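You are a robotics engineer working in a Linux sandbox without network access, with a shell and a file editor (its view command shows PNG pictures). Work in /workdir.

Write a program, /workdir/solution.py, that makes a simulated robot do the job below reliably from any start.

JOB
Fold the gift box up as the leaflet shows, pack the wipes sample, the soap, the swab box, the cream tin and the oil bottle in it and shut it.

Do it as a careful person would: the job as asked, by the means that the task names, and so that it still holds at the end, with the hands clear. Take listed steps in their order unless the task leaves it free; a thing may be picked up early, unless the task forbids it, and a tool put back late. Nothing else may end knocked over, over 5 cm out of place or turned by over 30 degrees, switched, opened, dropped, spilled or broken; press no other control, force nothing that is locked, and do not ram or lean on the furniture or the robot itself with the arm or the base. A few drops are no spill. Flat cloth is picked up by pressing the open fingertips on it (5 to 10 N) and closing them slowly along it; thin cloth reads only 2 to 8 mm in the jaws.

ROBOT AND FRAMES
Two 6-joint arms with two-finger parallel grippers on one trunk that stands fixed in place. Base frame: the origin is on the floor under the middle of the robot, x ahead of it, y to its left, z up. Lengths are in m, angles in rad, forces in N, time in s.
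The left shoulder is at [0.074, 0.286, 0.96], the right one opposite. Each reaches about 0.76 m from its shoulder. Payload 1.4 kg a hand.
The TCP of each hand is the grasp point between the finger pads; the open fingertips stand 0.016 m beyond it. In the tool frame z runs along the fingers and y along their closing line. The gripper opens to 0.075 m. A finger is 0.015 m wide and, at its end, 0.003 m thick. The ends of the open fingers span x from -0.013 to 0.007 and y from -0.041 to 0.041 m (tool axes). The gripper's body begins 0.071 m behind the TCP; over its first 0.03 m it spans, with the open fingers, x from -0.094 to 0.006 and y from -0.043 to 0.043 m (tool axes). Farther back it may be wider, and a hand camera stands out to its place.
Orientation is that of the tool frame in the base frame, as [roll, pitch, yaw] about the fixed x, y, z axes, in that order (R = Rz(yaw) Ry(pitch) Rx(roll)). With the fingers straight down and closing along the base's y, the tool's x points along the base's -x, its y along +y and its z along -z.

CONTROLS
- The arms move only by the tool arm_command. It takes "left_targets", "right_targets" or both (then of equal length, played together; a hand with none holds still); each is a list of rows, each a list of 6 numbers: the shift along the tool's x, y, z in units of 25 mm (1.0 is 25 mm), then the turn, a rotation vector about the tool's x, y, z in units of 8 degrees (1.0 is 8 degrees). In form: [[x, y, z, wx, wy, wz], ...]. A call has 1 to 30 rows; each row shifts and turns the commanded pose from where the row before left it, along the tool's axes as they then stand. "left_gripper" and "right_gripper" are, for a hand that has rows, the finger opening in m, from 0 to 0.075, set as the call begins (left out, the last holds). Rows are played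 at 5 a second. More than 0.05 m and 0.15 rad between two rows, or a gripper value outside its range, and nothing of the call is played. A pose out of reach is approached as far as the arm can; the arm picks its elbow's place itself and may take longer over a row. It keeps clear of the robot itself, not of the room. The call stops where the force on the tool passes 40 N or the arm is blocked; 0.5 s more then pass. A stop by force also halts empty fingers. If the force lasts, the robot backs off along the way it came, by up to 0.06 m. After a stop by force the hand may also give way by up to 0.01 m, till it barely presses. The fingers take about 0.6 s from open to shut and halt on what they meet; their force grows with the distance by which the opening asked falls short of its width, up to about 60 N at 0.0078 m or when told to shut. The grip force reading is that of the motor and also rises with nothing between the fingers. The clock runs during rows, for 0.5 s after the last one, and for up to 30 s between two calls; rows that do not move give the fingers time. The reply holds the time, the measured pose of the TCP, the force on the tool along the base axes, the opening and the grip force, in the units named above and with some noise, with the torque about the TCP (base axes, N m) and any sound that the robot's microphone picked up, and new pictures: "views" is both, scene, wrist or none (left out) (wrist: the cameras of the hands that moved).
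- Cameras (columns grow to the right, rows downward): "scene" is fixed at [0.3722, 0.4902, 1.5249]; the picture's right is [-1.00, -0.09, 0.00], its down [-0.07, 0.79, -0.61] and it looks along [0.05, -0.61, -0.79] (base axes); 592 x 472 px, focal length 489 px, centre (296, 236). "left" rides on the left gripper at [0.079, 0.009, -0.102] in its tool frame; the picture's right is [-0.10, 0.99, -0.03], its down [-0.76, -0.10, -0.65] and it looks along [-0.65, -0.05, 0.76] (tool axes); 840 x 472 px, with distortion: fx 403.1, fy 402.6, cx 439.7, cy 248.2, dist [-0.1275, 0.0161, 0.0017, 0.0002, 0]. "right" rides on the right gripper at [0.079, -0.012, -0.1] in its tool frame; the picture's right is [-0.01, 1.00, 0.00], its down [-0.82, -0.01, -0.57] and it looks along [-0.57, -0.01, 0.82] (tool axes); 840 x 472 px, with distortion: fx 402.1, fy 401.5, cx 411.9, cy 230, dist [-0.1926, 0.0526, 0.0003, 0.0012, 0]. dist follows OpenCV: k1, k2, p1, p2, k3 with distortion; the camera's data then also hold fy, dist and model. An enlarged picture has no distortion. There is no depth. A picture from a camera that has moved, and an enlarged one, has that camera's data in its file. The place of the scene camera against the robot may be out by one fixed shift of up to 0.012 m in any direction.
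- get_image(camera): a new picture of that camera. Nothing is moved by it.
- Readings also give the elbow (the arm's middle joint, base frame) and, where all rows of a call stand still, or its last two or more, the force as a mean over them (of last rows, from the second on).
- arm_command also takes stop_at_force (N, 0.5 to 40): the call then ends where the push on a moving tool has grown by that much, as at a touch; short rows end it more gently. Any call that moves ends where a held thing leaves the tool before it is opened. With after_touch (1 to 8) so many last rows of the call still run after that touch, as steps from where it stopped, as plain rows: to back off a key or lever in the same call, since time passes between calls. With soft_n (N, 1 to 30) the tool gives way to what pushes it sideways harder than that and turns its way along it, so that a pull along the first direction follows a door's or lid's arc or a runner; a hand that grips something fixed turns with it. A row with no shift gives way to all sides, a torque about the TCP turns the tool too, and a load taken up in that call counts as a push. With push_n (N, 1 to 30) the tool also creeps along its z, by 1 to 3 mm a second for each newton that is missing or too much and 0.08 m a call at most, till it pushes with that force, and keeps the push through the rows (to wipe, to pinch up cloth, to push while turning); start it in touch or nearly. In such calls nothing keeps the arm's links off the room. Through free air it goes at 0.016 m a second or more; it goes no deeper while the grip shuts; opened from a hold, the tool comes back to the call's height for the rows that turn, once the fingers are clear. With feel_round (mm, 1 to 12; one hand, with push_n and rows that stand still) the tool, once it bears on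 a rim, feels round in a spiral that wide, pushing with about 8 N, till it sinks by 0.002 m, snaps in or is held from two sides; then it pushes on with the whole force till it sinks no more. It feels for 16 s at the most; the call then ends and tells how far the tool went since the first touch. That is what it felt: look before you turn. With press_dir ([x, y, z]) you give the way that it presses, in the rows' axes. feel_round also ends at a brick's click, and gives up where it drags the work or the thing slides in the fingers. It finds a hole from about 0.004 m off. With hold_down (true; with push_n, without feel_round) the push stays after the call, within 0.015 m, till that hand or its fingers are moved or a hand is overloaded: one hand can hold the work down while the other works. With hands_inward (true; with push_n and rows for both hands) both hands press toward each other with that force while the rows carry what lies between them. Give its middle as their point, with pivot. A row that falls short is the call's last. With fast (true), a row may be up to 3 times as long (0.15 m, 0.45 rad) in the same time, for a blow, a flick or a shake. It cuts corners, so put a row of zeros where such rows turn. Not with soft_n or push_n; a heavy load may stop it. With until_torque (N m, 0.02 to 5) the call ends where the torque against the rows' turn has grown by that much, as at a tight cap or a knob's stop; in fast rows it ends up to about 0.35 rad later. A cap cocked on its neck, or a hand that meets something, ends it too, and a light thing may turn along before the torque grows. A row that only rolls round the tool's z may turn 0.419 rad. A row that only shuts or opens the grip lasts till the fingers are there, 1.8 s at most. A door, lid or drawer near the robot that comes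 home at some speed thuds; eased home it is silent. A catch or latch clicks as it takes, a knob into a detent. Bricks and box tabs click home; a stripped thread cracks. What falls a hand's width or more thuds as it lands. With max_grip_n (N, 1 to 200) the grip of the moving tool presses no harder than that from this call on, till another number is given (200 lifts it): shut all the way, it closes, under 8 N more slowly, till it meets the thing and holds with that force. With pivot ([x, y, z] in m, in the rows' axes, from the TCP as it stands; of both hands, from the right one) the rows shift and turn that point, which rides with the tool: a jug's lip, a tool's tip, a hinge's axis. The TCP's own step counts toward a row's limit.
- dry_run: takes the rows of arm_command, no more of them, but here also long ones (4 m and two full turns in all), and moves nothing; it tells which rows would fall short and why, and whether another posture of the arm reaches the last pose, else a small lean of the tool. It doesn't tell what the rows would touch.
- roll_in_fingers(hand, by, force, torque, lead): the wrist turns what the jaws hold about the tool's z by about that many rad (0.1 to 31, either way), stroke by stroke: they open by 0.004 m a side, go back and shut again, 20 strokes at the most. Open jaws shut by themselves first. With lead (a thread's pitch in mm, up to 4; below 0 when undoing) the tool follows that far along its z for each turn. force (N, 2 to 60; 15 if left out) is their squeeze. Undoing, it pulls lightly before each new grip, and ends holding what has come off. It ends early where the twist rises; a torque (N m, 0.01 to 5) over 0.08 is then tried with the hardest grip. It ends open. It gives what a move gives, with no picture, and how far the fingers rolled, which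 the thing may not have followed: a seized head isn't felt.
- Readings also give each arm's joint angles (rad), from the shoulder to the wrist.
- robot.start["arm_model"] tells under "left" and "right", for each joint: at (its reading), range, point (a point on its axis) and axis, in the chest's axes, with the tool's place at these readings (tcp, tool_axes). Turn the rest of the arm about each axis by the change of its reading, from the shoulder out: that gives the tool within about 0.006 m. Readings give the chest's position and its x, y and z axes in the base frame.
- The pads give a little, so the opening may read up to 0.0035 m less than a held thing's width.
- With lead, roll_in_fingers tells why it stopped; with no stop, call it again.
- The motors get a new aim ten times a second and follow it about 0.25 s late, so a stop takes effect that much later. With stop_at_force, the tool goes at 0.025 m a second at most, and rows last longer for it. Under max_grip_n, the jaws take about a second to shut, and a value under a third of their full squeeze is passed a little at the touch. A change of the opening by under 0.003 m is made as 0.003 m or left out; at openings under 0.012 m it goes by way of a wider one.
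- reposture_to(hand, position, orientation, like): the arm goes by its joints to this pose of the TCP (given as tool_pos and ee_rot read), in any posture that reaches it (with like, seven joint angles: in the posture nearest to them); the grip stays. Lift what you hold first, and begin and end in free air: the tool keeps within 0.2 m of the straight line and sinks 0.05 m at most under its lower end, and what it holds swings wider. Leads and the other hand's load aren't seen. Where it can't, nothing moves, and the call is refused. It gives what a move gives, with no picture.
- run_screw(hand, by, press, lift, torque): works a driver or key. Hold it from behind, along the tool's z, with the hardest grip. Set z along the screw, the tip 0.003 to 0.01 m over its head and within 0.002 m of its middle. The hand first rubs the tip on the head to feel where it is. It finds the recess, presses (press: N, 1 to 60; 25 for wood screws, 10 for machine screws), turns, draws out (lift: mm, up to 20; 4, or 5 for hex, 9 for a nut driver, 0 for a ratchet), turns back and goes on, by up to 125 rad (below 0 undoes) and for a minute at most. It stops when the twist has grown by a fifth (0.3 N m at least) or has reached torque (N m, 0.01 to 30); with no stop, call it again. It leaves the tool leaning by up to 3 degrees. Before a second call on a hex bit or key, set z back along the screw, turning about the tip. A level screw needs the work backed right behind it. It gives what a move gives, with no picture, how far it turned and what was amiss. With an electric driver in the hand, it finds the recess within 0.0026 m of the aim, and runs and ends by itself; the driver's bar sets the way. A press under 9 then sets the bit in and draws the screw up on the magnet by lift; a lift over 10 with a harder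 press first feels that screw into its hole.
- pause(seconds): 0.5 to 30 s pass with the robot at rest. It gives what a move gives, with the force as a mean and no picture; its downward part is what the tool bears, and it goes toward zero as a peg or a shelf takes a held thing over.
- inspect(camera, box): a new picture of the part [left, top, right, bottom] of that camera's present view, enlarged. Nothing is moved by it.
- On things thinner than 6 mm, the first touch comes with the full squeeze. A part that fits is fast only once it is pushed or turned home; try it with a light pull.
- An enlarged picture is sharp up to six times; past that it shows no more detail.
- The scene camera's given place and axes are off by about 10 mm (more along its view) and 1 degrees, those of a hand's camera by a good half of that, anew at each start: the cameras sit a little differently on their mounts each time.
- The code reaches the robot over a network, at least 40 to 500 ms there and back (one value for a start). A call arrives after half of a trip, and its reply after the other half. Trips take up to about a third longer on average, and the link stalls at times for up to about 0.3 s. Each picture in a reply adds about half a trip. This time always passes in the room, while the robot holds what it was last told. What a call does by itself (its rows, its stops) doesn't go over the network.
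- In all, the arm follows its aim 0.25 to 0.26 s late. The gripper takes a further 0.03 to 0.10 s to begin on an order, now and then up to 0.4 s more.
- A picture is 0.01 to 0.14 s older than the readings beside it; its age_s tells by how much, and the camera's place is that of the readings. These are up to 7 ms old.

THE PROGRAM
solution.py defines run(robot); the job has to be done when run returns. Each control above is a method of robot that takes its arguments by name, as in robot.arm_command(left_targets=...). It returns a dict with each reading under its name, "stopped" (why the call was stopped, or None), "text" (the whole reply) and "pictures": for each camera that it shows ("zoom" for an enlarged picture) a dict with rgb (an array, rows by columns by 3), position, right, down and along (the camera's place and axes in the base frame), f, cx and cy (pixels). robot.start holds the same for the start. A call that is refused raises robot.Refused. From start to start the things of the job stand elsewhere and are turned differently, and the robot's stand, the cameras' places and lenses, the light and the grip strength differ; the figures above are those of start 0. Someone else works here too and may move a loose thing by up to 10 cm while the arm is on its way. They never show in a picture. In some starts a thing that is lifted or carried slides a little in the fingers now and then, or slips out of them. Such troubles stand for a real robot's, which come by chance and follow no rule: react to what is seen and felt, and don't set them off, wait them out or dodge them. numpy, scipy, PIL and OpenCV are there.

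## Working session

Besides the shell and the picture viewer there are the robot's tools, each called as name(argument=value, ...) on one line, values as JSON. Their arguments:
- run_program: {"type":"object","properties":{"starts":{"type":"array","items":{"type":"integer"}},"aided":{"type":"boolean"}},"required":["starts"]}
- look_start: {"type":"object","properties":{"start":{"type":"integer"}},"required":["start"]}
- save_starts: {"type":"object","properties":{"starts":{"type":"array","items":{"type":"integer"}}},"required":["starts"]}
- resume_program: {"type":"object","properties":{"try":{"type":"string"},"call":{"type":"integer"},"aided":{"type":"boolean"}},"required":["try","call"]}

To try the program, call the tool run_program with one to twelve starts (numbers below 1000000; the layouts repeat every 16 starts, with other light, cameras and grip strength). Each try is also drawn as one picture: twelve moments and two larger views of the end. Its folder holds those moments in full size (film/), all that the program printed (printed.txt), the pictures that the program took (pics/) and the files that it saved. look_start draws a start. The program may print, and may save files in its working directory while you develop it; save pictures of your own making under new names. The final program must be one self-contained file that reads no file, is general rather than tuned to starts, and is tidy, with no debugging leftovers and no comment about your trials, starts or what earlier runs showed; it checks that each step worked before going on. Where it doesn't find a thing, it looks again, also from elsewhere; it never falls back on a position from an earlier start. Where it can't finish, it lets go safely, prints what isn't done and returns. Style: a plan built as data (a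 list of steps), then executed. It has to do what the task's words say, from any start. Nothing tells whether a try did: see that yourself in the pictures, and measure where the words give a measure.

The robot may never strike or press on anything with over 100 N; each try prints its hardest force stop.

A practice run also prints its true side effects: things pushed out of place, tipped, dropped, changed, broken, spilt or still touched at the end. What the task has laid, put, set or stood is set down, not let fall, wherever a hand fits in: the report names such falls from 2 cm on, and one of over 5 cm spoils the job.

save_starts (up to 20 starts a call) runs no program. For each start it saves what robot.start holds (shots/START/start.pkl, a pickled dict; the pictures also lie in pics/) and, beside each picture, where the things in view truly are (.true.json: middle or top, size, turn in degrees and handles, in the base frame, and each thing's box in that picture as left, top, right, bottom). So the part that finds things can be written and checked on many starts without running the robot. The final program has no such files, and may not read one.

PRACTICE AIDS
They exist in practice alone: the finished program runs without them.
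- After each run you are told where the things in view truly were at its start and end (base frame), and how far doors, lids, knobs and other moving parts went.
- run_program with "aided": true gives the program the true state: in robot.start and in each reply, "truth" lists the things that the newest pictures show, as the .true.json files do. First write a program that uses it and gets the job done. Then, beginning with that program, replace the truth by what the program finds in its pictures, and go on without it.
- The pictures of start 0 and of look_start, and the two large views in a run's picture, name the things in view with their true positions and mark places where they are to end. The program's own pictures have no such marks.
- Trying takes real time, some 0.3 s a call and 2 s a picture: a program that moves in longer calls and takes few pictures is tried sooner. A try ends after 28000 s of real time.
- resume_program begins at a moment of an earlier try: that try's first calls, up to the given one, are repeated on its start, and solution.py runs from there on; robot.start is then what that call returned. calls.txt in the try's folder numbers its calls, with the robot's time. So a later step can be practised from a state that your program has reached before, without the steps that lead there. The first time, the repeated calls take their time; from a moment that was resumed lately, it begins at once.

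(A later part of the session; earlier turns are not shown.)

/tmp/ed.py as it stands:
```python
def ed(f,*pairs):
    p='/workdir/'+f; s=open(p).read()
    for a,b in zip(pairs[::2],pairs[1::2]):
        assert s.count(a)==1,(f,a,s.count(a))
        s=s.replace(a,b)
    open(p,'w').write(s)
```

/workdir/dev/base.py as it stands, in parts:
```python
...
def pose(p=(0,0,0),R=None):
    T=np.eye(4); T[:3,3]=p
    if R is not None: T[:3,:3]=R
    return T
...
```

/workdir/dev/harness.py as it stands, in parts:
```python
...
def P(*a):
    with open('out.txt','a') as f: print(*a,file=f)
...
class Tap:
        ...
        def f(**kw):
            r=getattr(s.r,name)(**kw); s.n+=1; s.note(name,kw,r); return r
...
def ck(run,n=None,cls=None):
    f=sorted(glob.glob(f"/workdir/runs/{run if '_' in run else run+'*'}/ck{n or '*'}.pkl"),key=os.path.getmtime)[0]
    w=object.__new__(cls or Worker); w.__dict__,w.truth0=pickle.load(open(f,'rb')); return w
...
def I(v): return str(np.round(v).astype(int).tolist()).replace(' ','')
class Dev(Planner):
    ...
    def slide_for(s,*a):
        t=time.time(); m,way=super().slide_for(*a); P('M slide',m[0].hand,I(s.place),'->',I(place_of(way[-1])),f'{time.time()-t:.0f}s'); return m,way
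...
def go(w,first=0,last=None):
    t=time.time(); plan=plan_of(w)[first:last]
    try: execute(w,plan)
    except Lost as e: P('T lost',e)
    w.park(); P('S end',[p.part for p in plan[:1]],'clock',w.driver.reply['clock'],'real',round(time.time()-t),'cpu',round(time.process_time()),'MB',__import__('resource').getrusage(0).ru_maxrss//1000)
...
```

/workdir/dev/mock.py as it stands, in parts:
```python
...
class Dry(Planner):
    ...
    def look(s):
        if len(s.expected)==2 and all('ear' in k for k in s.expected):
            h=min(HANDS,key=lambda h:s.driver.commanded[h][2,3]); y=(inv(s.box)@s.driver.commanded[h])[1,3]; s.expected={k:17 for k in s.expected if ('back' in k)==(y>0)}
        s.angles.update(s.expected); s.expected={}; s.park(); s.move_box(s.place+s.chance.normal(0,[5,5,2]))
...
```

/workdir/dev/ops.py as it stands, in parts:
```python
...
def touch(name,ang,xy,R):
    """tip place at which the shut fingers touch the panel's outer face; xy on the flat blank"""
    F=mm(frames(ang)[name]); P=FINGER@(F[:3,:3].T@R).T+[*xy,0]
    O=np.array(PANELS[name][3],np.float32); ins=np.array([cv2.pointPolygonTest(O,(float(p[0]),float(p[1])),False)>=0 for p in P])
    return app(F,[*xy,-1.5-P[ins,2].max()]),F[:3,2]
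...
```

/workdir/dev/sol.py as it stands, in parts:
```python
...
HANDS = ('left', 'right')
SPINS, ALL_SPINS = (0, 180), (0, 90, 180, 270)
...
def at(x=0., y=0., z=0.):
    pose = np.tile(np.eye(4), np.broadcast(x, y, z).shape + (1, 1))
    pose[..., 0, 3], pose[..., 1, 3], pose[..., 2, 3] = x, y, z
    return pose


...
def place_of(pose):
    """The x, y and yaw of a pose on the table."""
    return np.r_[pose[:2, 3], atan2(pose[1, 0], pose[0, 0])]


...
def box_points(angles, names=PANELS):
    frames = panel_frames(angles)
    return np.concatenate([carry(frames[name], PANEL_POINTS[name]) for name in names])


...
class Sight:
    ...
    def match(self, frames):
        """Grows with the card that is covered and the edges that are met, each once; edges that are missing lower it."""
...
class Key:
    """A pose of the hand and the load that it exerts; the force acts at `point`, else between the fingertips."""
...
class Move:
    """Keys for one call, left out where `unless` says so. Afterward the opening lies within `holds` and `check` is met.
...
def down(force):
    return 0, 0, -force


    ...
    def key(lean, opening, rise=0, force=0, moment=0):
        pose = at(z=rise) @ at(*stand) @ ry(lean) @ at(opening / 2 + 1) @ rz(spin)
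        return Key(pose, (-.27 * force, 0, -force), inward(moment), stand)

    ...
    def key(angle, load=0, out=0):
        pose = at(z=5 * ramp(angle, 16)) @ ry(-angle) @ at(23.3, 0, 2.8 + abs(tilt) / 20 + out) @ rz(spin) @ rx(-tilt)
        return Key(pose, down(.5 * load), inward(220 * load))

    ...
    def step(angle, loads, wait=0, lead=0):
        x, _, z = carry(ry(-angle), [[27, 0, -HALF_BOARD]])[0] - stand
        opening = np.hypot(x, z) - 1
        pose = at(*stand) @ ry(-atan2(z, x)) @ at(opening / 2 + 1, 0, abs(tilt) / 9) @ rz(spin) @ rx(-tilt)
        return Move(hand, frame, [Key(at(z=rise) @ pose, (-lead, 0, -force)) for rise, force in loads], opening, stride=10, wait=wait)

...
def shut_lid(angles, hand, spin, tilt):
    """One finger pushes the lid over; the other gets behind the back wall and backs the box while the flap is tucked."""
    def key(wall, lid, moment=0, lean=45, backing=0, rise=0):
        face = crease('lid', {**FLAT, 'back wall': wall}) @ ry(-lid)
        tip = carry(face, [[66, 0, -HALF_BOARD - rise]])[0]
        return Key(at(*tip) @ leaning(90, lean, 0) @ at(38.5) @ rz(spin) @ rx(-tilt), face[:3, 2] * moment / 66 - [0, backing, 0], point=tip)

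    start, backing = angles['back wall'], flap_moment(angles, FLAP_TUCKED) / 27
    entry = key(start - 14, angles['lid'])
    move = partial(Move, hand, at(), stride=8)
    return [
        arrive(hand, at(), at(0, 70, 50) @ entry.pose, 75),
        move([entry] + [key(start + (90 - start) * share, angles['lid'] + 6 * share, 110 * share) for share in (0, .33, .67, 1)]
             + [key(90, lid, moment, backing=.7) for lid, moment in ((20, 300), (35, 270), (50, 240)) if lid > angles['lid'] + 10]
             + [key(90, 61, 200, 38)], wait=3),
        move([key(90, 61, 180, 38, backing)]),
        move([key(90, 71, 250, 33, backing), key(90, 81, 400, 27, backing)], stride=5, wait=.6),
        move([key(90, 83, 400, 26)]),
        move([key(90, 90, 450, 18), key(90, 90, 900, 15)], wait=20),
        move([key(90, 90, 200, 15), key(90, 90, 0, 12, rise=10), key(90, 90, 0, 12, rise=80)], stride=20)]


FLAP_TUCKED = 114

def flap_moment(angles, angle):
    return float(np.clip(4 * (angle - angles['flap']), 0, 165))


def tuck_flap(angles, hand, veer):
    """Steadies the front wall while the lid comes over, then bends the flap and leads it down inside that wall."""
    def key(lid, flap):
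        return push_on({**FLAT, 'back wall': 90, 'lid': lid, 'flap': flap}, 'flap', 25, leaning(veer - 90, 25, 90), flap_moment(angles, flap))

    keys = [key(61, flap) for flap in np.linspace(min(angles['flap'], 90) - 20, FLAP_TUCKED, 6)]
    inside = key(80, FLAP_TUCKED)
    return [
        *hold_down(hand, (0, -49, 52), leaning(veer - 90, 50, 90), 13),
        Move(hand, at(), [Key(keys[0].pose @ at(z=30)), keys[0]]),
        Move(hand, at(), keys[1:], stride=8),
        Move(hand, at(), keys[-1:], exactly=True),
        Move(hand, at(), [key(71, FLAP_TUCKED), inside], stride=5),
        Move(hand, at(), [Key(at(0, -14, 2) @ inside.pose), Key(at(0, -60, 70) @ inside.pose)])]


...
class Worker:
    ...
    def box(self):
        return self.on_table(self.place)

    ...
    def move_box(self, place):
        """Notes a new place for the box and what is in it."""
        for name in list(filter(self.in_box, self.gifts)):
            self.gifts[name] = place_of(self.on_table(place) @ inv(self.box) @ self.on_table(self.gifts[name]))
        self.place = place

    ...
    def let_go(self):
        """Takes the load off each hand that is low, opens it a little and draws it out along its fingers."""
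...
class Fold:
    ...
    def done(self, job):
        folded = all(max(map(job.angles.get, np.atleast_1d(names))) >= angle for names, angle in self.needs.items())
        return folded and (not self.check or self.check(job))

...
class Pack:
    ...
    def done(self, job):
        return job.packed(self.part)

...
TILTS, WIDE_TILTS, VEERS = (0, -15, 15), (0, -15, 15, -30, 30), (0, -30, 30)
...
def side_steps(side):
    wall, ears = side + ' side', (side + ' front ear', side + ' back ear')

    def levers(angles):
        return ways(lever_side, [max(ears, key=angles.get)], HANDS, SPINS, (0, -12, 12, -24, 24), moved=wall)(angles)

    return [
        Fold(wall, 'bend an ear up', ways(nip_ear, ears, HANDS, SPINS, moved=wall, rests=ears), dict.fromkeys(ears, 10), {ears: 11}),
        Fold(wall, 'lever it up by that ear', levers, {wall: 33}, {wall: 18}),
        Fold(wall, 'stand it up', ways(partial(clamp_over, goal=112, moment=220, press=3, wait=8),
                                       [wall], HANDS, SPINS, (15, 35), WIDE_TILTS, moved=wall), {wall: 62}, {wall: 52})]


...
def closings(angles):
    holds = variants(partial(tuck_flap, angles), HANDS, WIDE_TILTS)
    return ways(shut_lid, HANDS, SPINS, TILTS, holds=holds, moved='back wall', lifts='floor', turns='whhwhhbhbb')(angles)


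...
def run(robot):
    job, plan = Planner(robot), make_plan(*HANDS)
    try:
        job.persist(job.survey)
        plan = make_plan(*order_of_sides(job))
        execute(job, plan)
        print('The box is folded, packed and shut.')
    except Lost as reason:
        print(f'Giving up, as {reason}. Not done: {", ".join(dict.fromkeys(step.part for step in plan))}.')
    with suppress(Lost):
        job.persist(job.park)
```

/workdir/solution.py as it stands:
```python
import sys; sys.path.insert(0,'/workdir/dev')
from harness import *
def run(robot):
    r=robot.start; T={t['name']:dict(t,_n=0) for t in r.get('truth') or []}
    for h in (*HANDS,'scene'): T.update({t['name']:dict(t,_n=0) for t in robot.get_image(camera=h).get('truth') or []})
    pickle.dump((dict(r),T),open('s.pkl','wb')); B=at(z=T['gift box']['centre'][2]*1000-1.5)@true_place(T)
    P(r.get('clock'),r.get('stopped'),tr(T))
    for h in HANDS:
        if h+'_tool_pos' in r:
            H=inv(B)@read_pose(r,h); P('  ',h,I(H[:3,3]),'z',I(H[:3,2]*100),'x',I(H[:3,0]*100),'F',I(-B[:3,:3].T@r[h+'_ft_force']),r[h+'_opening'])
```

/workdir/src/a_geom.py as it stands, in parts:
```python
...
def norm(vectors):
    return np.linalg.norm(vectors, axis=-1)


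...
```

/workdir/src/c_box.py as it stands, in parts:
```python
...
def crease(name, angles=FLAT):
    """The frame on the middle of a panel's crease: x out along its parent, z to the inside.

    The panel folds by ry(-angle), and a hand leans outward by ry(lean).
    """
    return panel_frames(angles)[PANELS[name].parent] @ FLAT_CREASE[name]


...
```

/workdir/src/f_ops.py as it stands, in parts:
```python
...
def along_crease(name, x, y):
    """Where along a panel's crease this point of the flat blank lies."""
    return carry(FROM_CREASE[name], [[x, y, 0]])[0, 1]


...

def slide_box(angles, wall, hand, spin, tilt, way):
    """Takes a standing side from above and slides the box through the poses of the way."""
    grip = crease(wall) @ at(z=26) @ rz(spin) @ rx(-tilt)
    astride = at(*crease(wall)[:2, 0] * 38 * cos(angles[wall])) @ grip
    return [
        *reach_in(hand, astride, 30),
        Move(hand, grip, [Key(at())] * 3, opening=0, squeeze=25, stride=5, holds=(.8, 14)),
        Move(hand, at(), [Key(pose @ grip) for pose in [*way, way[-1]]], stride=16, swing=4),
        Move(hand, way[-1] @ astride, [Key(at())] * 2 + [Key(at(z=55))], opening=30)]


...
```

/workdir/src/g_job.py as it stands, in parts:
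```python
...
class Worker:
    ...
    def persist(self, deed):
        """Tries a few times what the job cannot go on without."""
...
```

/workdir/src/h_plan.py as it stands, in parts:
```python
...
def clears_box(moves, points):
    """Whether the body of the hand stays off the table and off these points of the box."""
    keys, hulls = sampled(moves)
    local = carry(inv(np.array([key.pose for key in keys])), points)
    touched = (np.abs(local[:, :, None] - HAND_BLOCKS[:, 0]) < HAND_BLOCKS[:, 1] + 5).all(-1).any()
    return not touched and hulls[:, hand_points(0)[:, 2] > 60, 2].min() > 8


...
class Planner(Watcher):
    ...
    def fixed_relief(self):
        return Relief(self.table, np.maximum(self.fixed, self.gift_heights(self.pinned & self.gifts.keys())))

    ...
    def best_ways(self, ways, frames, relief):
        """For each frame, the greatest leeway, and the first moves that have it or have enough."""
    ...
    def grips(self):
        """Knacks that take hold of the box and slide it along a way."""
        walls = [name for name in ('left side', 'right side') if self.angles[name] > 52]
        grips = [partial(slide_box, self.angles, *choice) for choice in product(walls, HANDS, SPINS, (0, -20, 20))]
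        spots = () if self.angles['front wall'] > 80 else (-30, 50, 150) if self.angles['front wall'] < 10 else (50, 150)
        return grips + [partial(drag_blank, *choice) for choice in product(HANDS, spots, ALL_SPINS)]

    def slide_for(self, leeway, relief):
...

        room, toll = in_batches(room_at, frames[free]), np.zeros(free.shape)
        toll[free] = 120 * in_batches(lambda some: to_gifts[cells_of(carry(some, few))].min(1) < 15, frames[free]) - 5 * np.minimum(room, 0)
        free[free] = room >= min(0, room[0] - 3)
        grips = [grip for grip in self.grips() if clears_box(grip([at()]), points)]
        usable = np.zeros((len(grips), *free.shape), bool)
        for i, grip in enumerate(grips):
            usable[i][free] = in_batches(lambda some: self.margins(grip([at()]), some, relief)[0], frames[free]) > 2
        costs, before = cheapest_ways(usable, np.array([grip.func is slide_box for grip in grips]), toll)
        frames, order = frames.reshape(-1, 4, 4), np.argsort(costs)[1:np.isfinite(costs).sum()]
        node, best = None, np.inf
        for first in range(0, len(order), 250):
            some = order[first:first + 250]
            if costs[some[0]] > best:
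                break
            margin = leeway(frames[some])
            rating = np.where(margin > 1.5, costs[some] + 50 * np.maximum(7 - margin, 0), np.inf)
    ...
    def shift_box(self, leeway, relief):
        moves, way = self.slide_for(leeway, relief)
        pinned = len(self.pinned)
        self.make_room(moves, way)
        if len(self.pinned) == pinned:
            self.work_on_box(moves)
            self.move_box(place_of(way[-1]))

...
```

View /tmp/m.png

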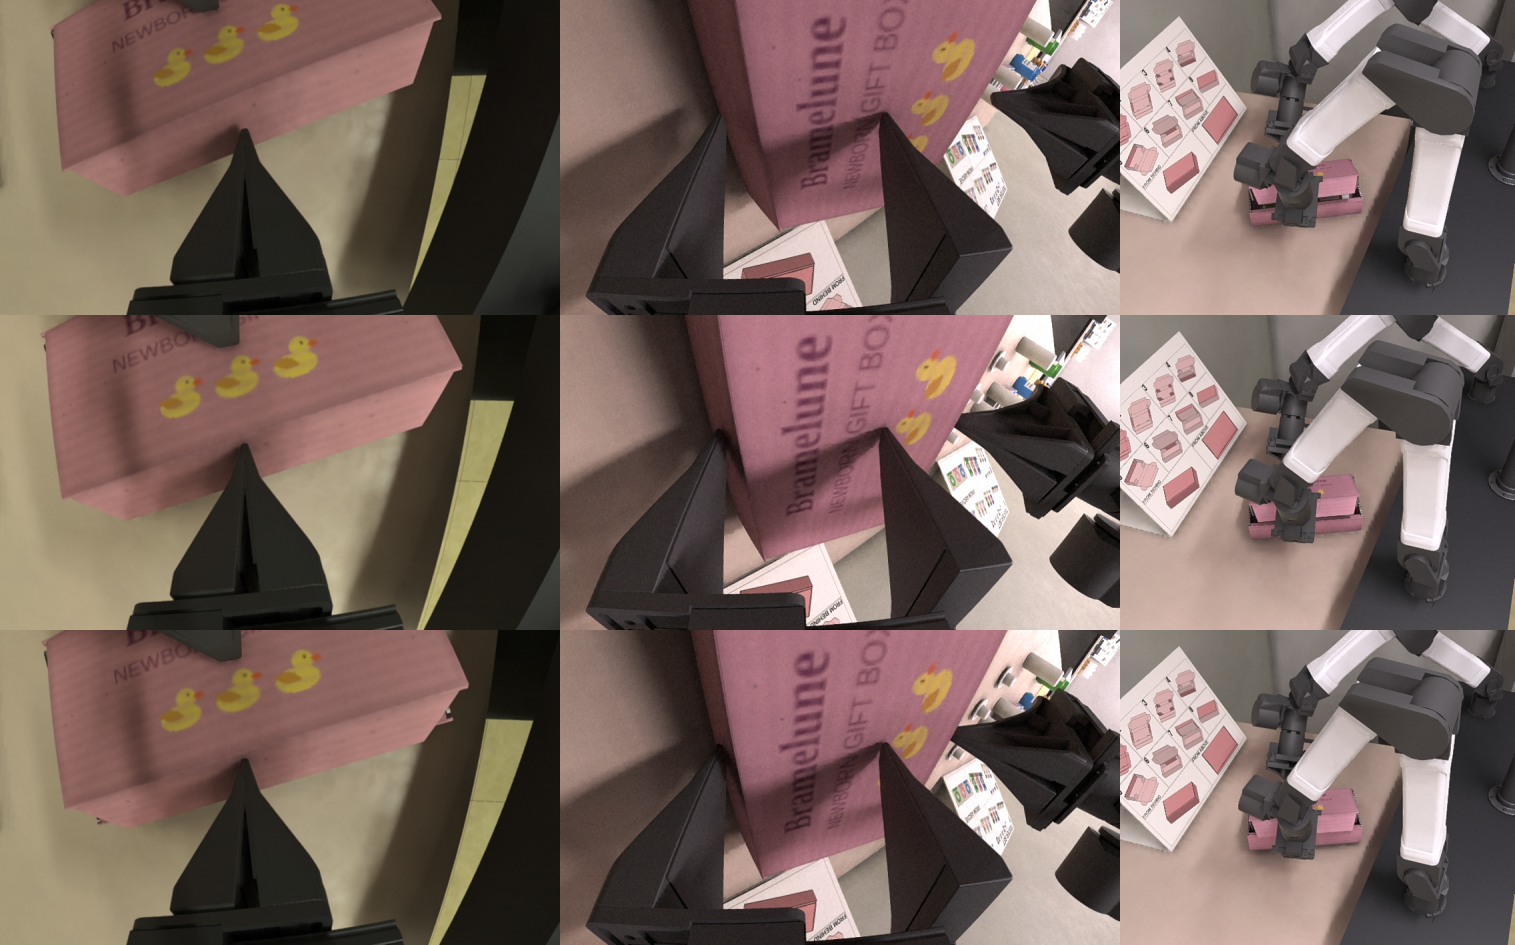

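```bash
cd /workdir && dev/step '0[89]*' 'lid shut' 14 3 '^ [0-9]+ (6|7) ' | grep -v "^S" | awk '/_start/{printf "\n%s", $0; next} {printf " |%s %s %s", $4,$6, ($9 $10 $11)}' | cut -c1-200 | grep "|"
```

```text
082_start33 |d[-2,-2,2] F[0,-7,-1] bw=88lid=63flap=125 |d[1,9,1] F[1,8,-1]  |d[2,4,0] F[-1,3,0] flap=116
082_start35 |d[-4,-9,-1] F[1,-7,-4] bw=84lid=71flap=96 |d[-1,-6,6] F[0,11,-3]  |d[0,1,-3] F[0,8,-1] flap=122[410,20,748,-16,0]
082_start38 |d[5,-6,-3] F[-2,-8,-4] bw=84lid=70flap=109 |d[-1,-1,4] F[0,10,-3]  |d[-1,2,0] F[0,7,-2] flap=121
082_start45 |d[6,-3,-1] F[0,-8,-2] bw=84lid=71flap=100 |d[-1,2,3] F[0,8,-3]  |d[1,1,-1] F[0,6,-2] flap=103
082_start46 |d[-1,-4,1] F[-1,-6,-4] bw=87lid=65flap=135 |d[-5,11,-4] F[5,4,1]  |d[-5,6,0] F[2,3,1] bw=89lid=62flap=130
082_start47 |d[-3,-4,-1] F[-1,-5,-3] bw=84lid=70flap=107 |d[-2,-1,5] F[0,10,-2]  |d[-1,1,0] F[1,7,-2] flap=116
083_start34 |d[-4,-5,0] F[1,-6,-4] bw=84lid=70flap=102 |d[-1,-1,6] F[1,11,-2]  |d[0,1,0] F[1,7,-1] flap=114
083_start37 |d[4,-7,2] F[0,-5,-2] bw=89lid=60flap=118 |d[-1,3,4] F[0,6,-1]  |d[0,2,0] F[0,4,-1] 
083_start39 |d[-1,-3,2] F[0,-7,-2] bw=88lid=62flap=123 |d[-3,8,2] F[-1,6,-2]  |d[-2,6,1] F[0,4,-1] flap=120
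083_start40 |d[-2,-5,1] F[0,-7,-2] bw=87lid=65flap=110 |d[-2,0,4] F[-2,8,-1]  |d[-2,2,-1] F[1,5,0] flap=119
083_start44 |d[-4,-6,-1] F[0,-6,-1] bw=84lid=70flap=99 |d[0,-1,4] F[1,9,-1]  |d[0,2,2] F[-1,9,-5] flap=113rbe=89
083_start48 |d[3,-1,0] F[-1,-8,-3] bw=84lid=70flap=107 |d[-2,3,-1] F[0,8,-2]  |d[-2,3,-1] F[3,4,0] 
084_start105 |d[-3,-5,-1] F[-1,-6,-4] bw=84lid=69flap=100 |d[0,0,6] F[1,8,-2]  |d[1,2,1] F[0,6,-3] flap=113lbe=89rbe=89
084_start42 |d[-1,-2,1] F[-1,-7,-4] bw=86lid=66flap=113 |d[1,2,3] F[0,8,-2]  |d[-1,2,-2] F[1,5,0] flap=114
084_start43 |d[-4,-5,0] F[1,-6,-1] bw=84lid=69flap=100 |d[1,-1,6] F[0,8,-2]  |d[0,2,2] F[-1,7,-3] flap=112lbe=89
084_start49 |d[6,-4,0] F[0,-7,-3] bw=84lid=70flap=102 |d[-1,2,5] F[0,8,-3]  |d[0,1,-1] F[0,6,-1] flap=106
084_start51 |d[-5,-6,0] F[0,-5,-3] bw=84lid=70flap=103 |d[-1,-2,7] F[-1,8,-3]  |d[0,1,-1] F[0,7,-2] flap=118
084_start61 |d[5,-6,1] F[1,-6,-2] bw=88lid=63flap=117 |d[2,1,4] F[0,7,-1]  |d[1,1,-1] F[-1,5,0] flap=118
084_start64 |d[-3,-5,0] F[1,-7,-4] bw=87lid=66flap=109 |d[1,1,4] F[-1,7,-1]  |d[0,1,0] F[1,5,0] flap=112
086_start50 |d[-3,-5,1] F[0,-5,-4] bw=87lid=65flap=112 |d[-1,1,5] F[-1,6,0]  |d[-1,3,1] F[0,5,-2] bw=84lid=69flap=114
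086_start53 |d[4,-5,2] F[0,-6,-2] lid=59flap=117[342,142,741,-173,0] |d[-1,4,4] F[0,6,-2]  |d[0,1,1] F[0,4,-1] flap=113
086_start54 |d[-3,1,-2] F[1,-8,-3] bw=84lid=69flap=108 |d[-1,3,0] F[-2,6,-1]  |d[1,2,1] F[-1,5,-1] flap=104
086_start55 |d[6,-6,-4] F[-2,-7,-4] bw=84lid=72flap=97 |d[-1,-5,4] F[0,10,-4]  |d[1,0,-2] F[-1,7,2] flap=122
086_start56 |d[-5,-6,-1] F[0,-6,-2] bw=84lid=71flap=96 |d[0,-3,6] F[-1,10,-3]  |d[0,0,0] F[0,9,-3] flap=112
086_start58 |d[-3,-4,2] F[1,-5,-4] bw=87lid=64flap=121 |d[-3,5,1] F[-1,6,0]  |d[0,1,1] F[1,4,-1] flap=111
086_start62 |d[-3,-3,1] F[0,-8,-3] bw=86lid=66flap=107 |d[0,1,8] F[2,8,-1]  |d[0,2,2] F[0,6,-3] bw=84lid=69flap=113
086_start67 |d[-6,-4,-1] F[1,-7,-3] bw=84lid=70flap=103 |d[0,-1,5] F[0,10,-3]  |d[0,1,0] F[1,8,-3] flap=116
087_start59 |d[-6,-4,-1] F[0,-7,-2] bw=84lid=70flap=99 |d[0,-2,5] F[1,9,-2]  |d[0,2,-1] F[0,7,-3] flap=115
087_start60 |d[6,-6,-2] F[0,-8,-4] bw=84lid=70flap=106 |d[0,-1,4] F[0,10,-2]  |d[-1,0,0] F[1,8,-1] flap=113
087_start63 |d[-4,-5,-2] F[0,-7,-3] bw=84lid=71flap=100 |d[-1,-2,4] F[0,8,-3]  |d[0,0,1] F[0,9,-5] flap=110
087_start66 |d[-2,-5,0] F[-1,-6,-3] bw=86lid=66flap=103 |d[-1,0,4] F[2,9,-1]  |d[-1,2,2] F[1,8,-3] bw=84lid=70flap=106
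087_start69 |d[4,-5,0] F[-1,-6,-1] bw=85lid=67flap=109 |d[-1,2,3] F[0,8,-1]  |d[0,2,0] F[0,5,-2] bw=84lid=69lbe=91
087_start71 |d[7,-7,-4] F[-1,-7,-4] bw=84lid=72flap=98 |d[-1,-4,4] F[1,11,-5]  |d[-1,-1,-1] F[2,11,-4] lid=76flap=107[348,89,737,-153,2]
087_start72 |d[-5,-7,-2] F[1,-7,-4] bw=84lid=71flap=87 |d[0,-4,8] F[1,11,-2]  |d[1,0,2] F[-1,11,-4] flap=107[379,66,748,-9,0]
094_start120 |d[-5,-7,0] F[0,-7,-3] bw=84lid=70flap=97 |d[-1,-2,9] F[-1,9,-4]  |d[1,0,3] F[-1,10,-5] lid=72flap=107[362,76,749,-8,0]
094_start121 |d[-1,-1,1] F[-1,-4,-3] bw=88lid=64flap=112 |d[2,6,1] F[-1,6,-2]  |d[2,3,0] F[-2,4,-1] flap=106
094_start122 |d[-2,-2,1] F[1,-7,-1] bw=84lid=69flap=103 |d[2,2,6] F[0,7,-1]  |d[-1,1,-1] F[0,6,-1] flap=108
094_start123 |d[-3,-4,0] F[0,-8,-2] bw=84lid=69flap=103 |d[0,0,6] F[1,10,-1]  |d[0,4,1] F[0,6,-2] flap=121
094_start124 |d[-5,-5,1] F[0,-8,-4] bw=86lid=67flap=104 |d[0,0,5] F[1,9,-2]  |d[0,3,2] F[0,8,-4] bw=84lid=70flap=112
094_start125 |d[6,-3,-2] F[-1,-7,-4] bw=84lid=71flap=100 |d[-1,1,4] F[1,9,-2]  |d[0,0,-1] F[0,8,-2] flap=105
094_start126 |d[-2,-4,-2] F[0,-6,-3] bw=84lid=70flap=99 |d[1,-1,7] F[-1,7,-3]  |d[1,2,1] F[0,8,-4] flap=113
094_start127 |d[-6,-7,-2] F[-1,-6,-3] bw=84lid=72flap=101 |d[0,-3,4] F[-1,10,-4]  |d[0,-1,1] F[-1,11,-5] lid=74flap=108[345,-62,741,-22,1]
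```

```bash
cd /workdir && cp dev/sol.py dev/sol_098.py && cat dev/ed.py && python - <<'EOF'
import sys; sys.path.insert(0,'dev')
from ed import ed
ed('src/f_ops.py',
"""    start, backing = angles['back wall'], flap_moment(angles, FLAP_TUCKED) / 27
""","""    start, backing = angles['back wall'], flap_moment(angles) / 27
""",
'''def flap_moment(angles, angle):
    return float(np.clip(4 * (angle - angles['flap']), 0, 165))
''','''def flap_moment(angles):
    return float(np.clip(2.4 * (FLAP_TUCKED - angles['flap']), 90, 160))
''',
'''    """Steadies the front wall while the lid comes over, then bends the flap and leads it down inside that wall."""
''','''    """Steadies the front wall while the lid comes over, then bends the flap and leads it down inside that wall.

    The fingers come straight down on the flap before they push inward, or they might land too near its crease to bend it.
    """
''',
"flap_moment(angles, flap))","flap_moment(angles))",
'''    keys = [key(61, flap) for flap in np.linspace(min(angles['flap'], 90) - 20, FLAP_TUCKED, 6)]
    inside = key(80, FLAP_TUCKED)
''','''    touch, bent, inside = key(61, np.clip(angles['flap'], 55, 75)).pose, key(61, FLAP_TUCKED), key(80, FLAP_TUCKED)
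    above, low = at(z=14) @ touch, at(z=bent.pose[2, 3] + 2 - touch[2, 3]) @ touch
''',
'''        Move(hand, at(), [Key(keys[0].pose @ at(z=30)), keys[0]]),
        Move(hand, at(), keys[1:], stride=8),
        Move(hand, at(), keys[-1:], exactly=True),
''','''        Move(hand, at(), [Key(above @ at(z=30)), Key(above), Key(above), Key(touch), Key(low, down(1))], exactly=True),
        Move(hand, at(), [bent], stride=6),
        Move(hand, at(), [bent], exactly=True),
''')
ed('src/h_plan.py',
'''        grips = [partial(slide_box, self.angles, *choice) for choice in product(walls, HANDS, SPINS, (0, -20, 20))]
''','''        tilts = (0, -20, 20) if self.angles['lid'] < 20 else (20, 28, 36, 44)
        grips = [partial(slide_box, self.angles, *choice) for choice in product(walls, HANDS, SPINS, tilts)]
''',
"np.array([grip.func is slide_box for grip in grips])","np.array([grip.func is slide_box for grip in grips], bool)")
ed('src/i_steps.py',
"[wall], HANDS, SPINS, (15, 35), WIDE_TILTS","[wall], HANDS, SPINS, (24, 15, 35), WIDE_TILTS",
'''    except Lost as reason:
        print(f'Giving up, as {reason}. Not done:''','''    except Exception as reason:
        job.let_go()
        print(f'Giving up: {reason}. Not done:''')
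EOF
dev/build; cat > dev/retryfeas.py <<'EOF'
import sys; sys.path.insert(0,'/workdir/dev')
from harness import *
import re
rng=np.random.default_rng(1)
for d in sorted(glob.glob('/workdir/runs/094_*')):
    L=[l for l in open(d+'/out.txt') if re.match('S .* lid shut',l)][-1]; n=int(L.split()[1].split('-')[1])
    w=ck(d.split('/')[-1],n,Planner); p0=w.place.copy(); out=[]
    for A in (dict(bw=44,lid=51,flap=45),dict(bw=57,lid=53,flap=62),dict(bw=52,lid=41,flap=76)):
        w.angles.update({'back wall':A['bw'],'lid':A['lid'],'flap':A['flap']})
        ng=sum(clears_box(g([at()]),box_points(w.angles)) for g in w.grips())
        for k in range(2):
            w.move_box(p0+rng.uniform(-1,1,3)*[45,45,12]); r='-'
            ways_,relief=closings(w.angles),w.fixed_relief()
            try:
                for i in range(4):
                    if w.best_ways(ways_,w.box[None],relief)[0][0]>0: r=str(i); break
                    m,way=w.slide_for(lambda f:w.best_ways(ways_,f,relief)[0],relief); w.move_box(place_of(way[-1]))
            except NoRoom: r='X'
            out.append(f'{ng}:{r}')
    print(d[-3:],I(p0),out,flush=True)
EOF
cd /tmp && time python /workdir/dev/retryfeas.py
```

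```text
def ed(f,*pairs):
    p='/workdir/'+f; s=open(p).read()
    for a,b in zip(pairs[::2],pairs[1::2]):
        assert s.count(a)==1,(f,a,s.count(a))
        s=s.replace(a,b)
    open(p,'w').write(s)
120 [370,82,-7] ['16:1', '16:0', '0:0', '0:0', '12:0', '12:0']
121 [426,121,153] ['16:0', '16:0', '0:X', '0:0', '12:0', '12:0']
122 [415,-39,16] ['16:0', '16:0', '0:0', '0:0', '12:0', '12:0']
123 [349,62,-11] ['16:0', '16:0', '0:0', '0:0', '12:0', '12:0']
124 [343,113,-8] ['16:0', '16:1', '0:0', '0:X', '12:0', '12:1']
125 [337,176,-156] ['16:0', '16:1', '0:X', '0:X', '12:1', '12:1']
126 [332,89,-5] ['16:0', '16:1', '0:0', '0:0', '12:0', '12:1']
127 [352,-63,-22] ['16:1', '16:0', '0:0', '0:0', '12:0', '12:0']
real	0m52.384s
user	0m52.127s
sys	0m0.305s
```

```bash
cd /workdir && python - <<'EOF'
import sys; sys.path.insert(0,'dev')
from ed import ed
ed('src/f_ops.py',
'''def slide_box(angles, wall, hand, spin, tilt, way):''','''def slide_box(angles, wall, y, hand, spin, tilt, way):''',
'''    grip = crease(wall) @ at(z=26) @ rz(spin)''','''    grip = crease(wall) @ at(0, along_crease(wall, 0, y), 26) @ rz(spin)''')
ed('src/h_plan.py',
'''        """Knacks that take hold of the box and slide it along a way."""''','''        """Knacks that take hold of the box and slide it along a way. From a half-shut lid the hand leans away."""''',
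'''        tilts = (0, -20, 20) if self.angles['lid'] < 20 else (20, 28, 36, 44)
        grips = [partial(slide_box, self.angles, *choice) for choice in product(walls, HANDS, SPINS, tilts)]
''','''        y, tilts = (0, (0, -20, 20)) if self.angles['lid'] < 20 else (-20, (10, 22, 33, 42))
        grips = [partial(slide_box, self.angles, *choice) for choice in product(walls, [y], HANDS, SPINS, tilts)]
''')
EOF
dev/build; cd /tmp && time python /workdir/dev/retryfeas.py; cd /workdir; grep -h -B1 "^S.* lid shut" runs/0[89]*/out.txt >/dev/null; for d in runs/08[2-7]_* runs/094_*; do [ -f $d/out.txt ] && awk '/^S.* oil/{f=1} f&&/look/{l=$0} f&&/ 3 [lr] d/&&/bw=9/{print l; exit}' $d/out.txt; done | sed 's/.*err//' | tr '\n' ';'
```

```text
120 [370,82,-7] ['12:1', '12:0', '4:0', '4:0', '12:0', '12:0']
121 [426,121,153] ['12:0', '12:0', '4:X', '4:0', '12:0', '12:0']
122 [415,-39,16] ['12:0', '12:0', '4:0', '4:0', '12:0', '12:0']
123 [349,62,-11] ['12:0', '12:0', '4:0', '4:0', '12:0', '12:0']
124 [343,113,-8] ['12:0', '12:1', '4:0', '4:1', '12:0', '12:1']
125 [337,176,-156] ['12:0', '12:1', '4:1', '4:1', '12:1', '12:1']
126 [332,89,-5] ['12:0', '12:1', '4:0', '4:0', '12:0', '12:1']
127 [352,-63,-22] ['12:1', '12:0', '4:0', '4:0', '12:0', '12:0']
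 [2,1,0] wt=8 iw=-7; [0,0,0] ; [3,0,0] wt=8 iw=-9; [3,0,0] ;; [1,1,0] wt=6 iw=-8; [1,0,0] wt=7 iw=-7; [1,-3,0] ; [1,1,0] wt=12 iw=-12;; [0,1,0] wt=5 iw=-6; [1,0,0] wt=5;;;; [1,-1,0] ; [0,-1,0] ; [1,0,0] ;; [1,1,0] ; [1,2,0] ; [3,0,0] wt=5 iw=-5; [3,-2,0] wt=8 iw=-9; [1,2,0] ;; [-2,2,0] wt=4 iw=-4; [1,1,0] ; [-1,0,0] wt=5 iw=-5; [1,1,0] ; [-1,-1,0] ; [1,1,0] ; [2,1,0] ; [-2,1,0] ; [1,0,0] ; [-3,1,0] ; [1,-1,1] ;; [-1,3,0] ; [0,3,0] ; [0,0,0] ; [0,-1,0] ; [0,1,0] ;
real	0m50.331s
user	0m50.285s
sys	0m0.184s
```

```bash
cd /workdir && cat > dev/spoil.py <<'EOF'
import sys; sys.path.insert(0,'/workdir/dev')
from harness import *
good=sol.tuck_flap
def bad(*a):
    m=good(*a)
    return m[:3]+[replace(x,frame=at(0,*d),exactly=False) for x,d in zip(m[3:],((17,22),(2,12),(2,12),(-8,12),(-8,12)))]
class D(Dev):
    spoiled=False
    def attempt(s,step):
        if step.part!='lid' or s.spoiled: return super().attempt(step)
        sol.tuck_flap=bad; super().attempt(step); sol.tuck_flap=good
        s.spoiled=s.angles['lid']>20
        if s.spoiled and not step.done(s):
            W,R,p=closings(s.angles),s.fixed_relief(),s.place[:2]
            try: s.shift_box(lambda f:np.minimum(s.best_ways(W,f,R)[0],norm(f[:,:2,3]-p)-10),R)
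            except Mishap as e: P('T forced slide',e); s.let_go()
            s.look()
def run(robot):
    w=D(Tap(robot)); w.persist(w.survey); go(w)
EOF
cp dev/spoil.py solution.py; sed -n 1,40p dev/mock.py; df -h . | tail -1
```

```text
"""planning only: python mock.py RUN[@call] ..."""
import sys; sys.path.insert(0,'/workdir/dev')
from harness import *
import harness
OUT=[]; sol.print=lambda t:OUT.append(t) if t.startswith('  ') else None
class Dry(Planner):
    def do(s,m,frame):
        for p in (m,m.together):
            if p: s.driver.commanded[p.hand]=s.rows_of(p,frame)[-1]
    def travel(s,hand,goal,*a,**k): s.driver.commanded[hand]=hand_pose(hand,goal)
    def look(s):
        if len(s.expected)==2 and all('ear' in k for k in s.expected):
            h=min(HANDS,key=lambda h:s.driver.commanded[h][2,3]); y=(inv(s.box)@s.driver.commanded[h])[1,3]; s.expected={k:17 for k in s.expected if ('back' in k)==(y>0)}
        s.angles.update(s.expected); s.expected={}; s.park(); s.move_box(s.place+s.chance.normal(0,[5,5,2]))
    def confirm(s,*a): pass
    def confirm_box(s,*a): pass
    def let_go(s): pass
    def slide_for(s,*a):
        try: m,way=super().slide_for(*a)
        except Mishap as e:
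            L=e.__traceback__.tb_next.tb_frame.f_locals; pl=L['places'].reshape(-1,3); fr=L['free'].ravel(); o=L['order']; idx=np.nonzero(fr)[0][::3]; good=idx[in_batches(a[0],L['frames'][idx])>1.5]
            rg=lambda p:f'{len(p)}'+(I(p.min(0))+I(p.max(0)) if len(p) else '')
            OUT.append(f" at{I(s.place)} free {fr.sum()} start grips {L['usable'].reshape(len(L['usable']),-1)[:,0]*1} reach {rg(pl[o])} good {rg(pl[good])}"); raise
        OUT.append('>'+I(place_of(way[-1]))); return m,way
    def put_aside(s,name,k,**kw): a=s.gifts[name]; super().put_aside(name,k,**kw); OUT.append(' '+name[:3]+(f'PIN{len(s.grasps(name))}'+I(a) if name in s.pinned else I(s.gifts[name][:2])))
    def uncover(s,name):
        try: return super().uncover(name)
        except Mishap: OUT.append(f' gift{I(s.gifts[name])} box{I(s.place)} {len(s.grasps(name,s.fixed_relief()))} pin{s.pinned}'); raise
    def attempt(s,step): OUT.append('|'+SH.get(step.part,step.part[:5])); super().attempt(step)
def fresh(r,cls):
    w=ck(*r.split('@'),cls=cls)
    if not hasattr(w,'gifts'):
        w.expected={}; w.pinned=set()
        for v in w.views+list(w.lenses.values()): v.opening=75; v.cast=np.zeros(3,np.float32); v.other_arm=arm_balls(OTHER[v.hand],PARKED[OTHER[v.hand]])
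    f=f'/tmp/map_{r}.pkl'
    if os.path.exists(f) and os.path.getmtime(f)>os.path.getmtime('/workdir/src/e_room.py'): w.support,w.fixed,w.gifts=pickle.load(open(f,'rb'))
    elif '@' not in r: w.map_table(); pickle.dump((w.support,w.fixed,w.gifts),open(f,'wb'))
    w.least_leeway=0; w.missed={}; w.cramped=False; w.trims={h:np.zeros(3) for h in HANDS}
    return w
if __name__=='__main__':
/dev/vda        252G   13G   69G  16% /
```

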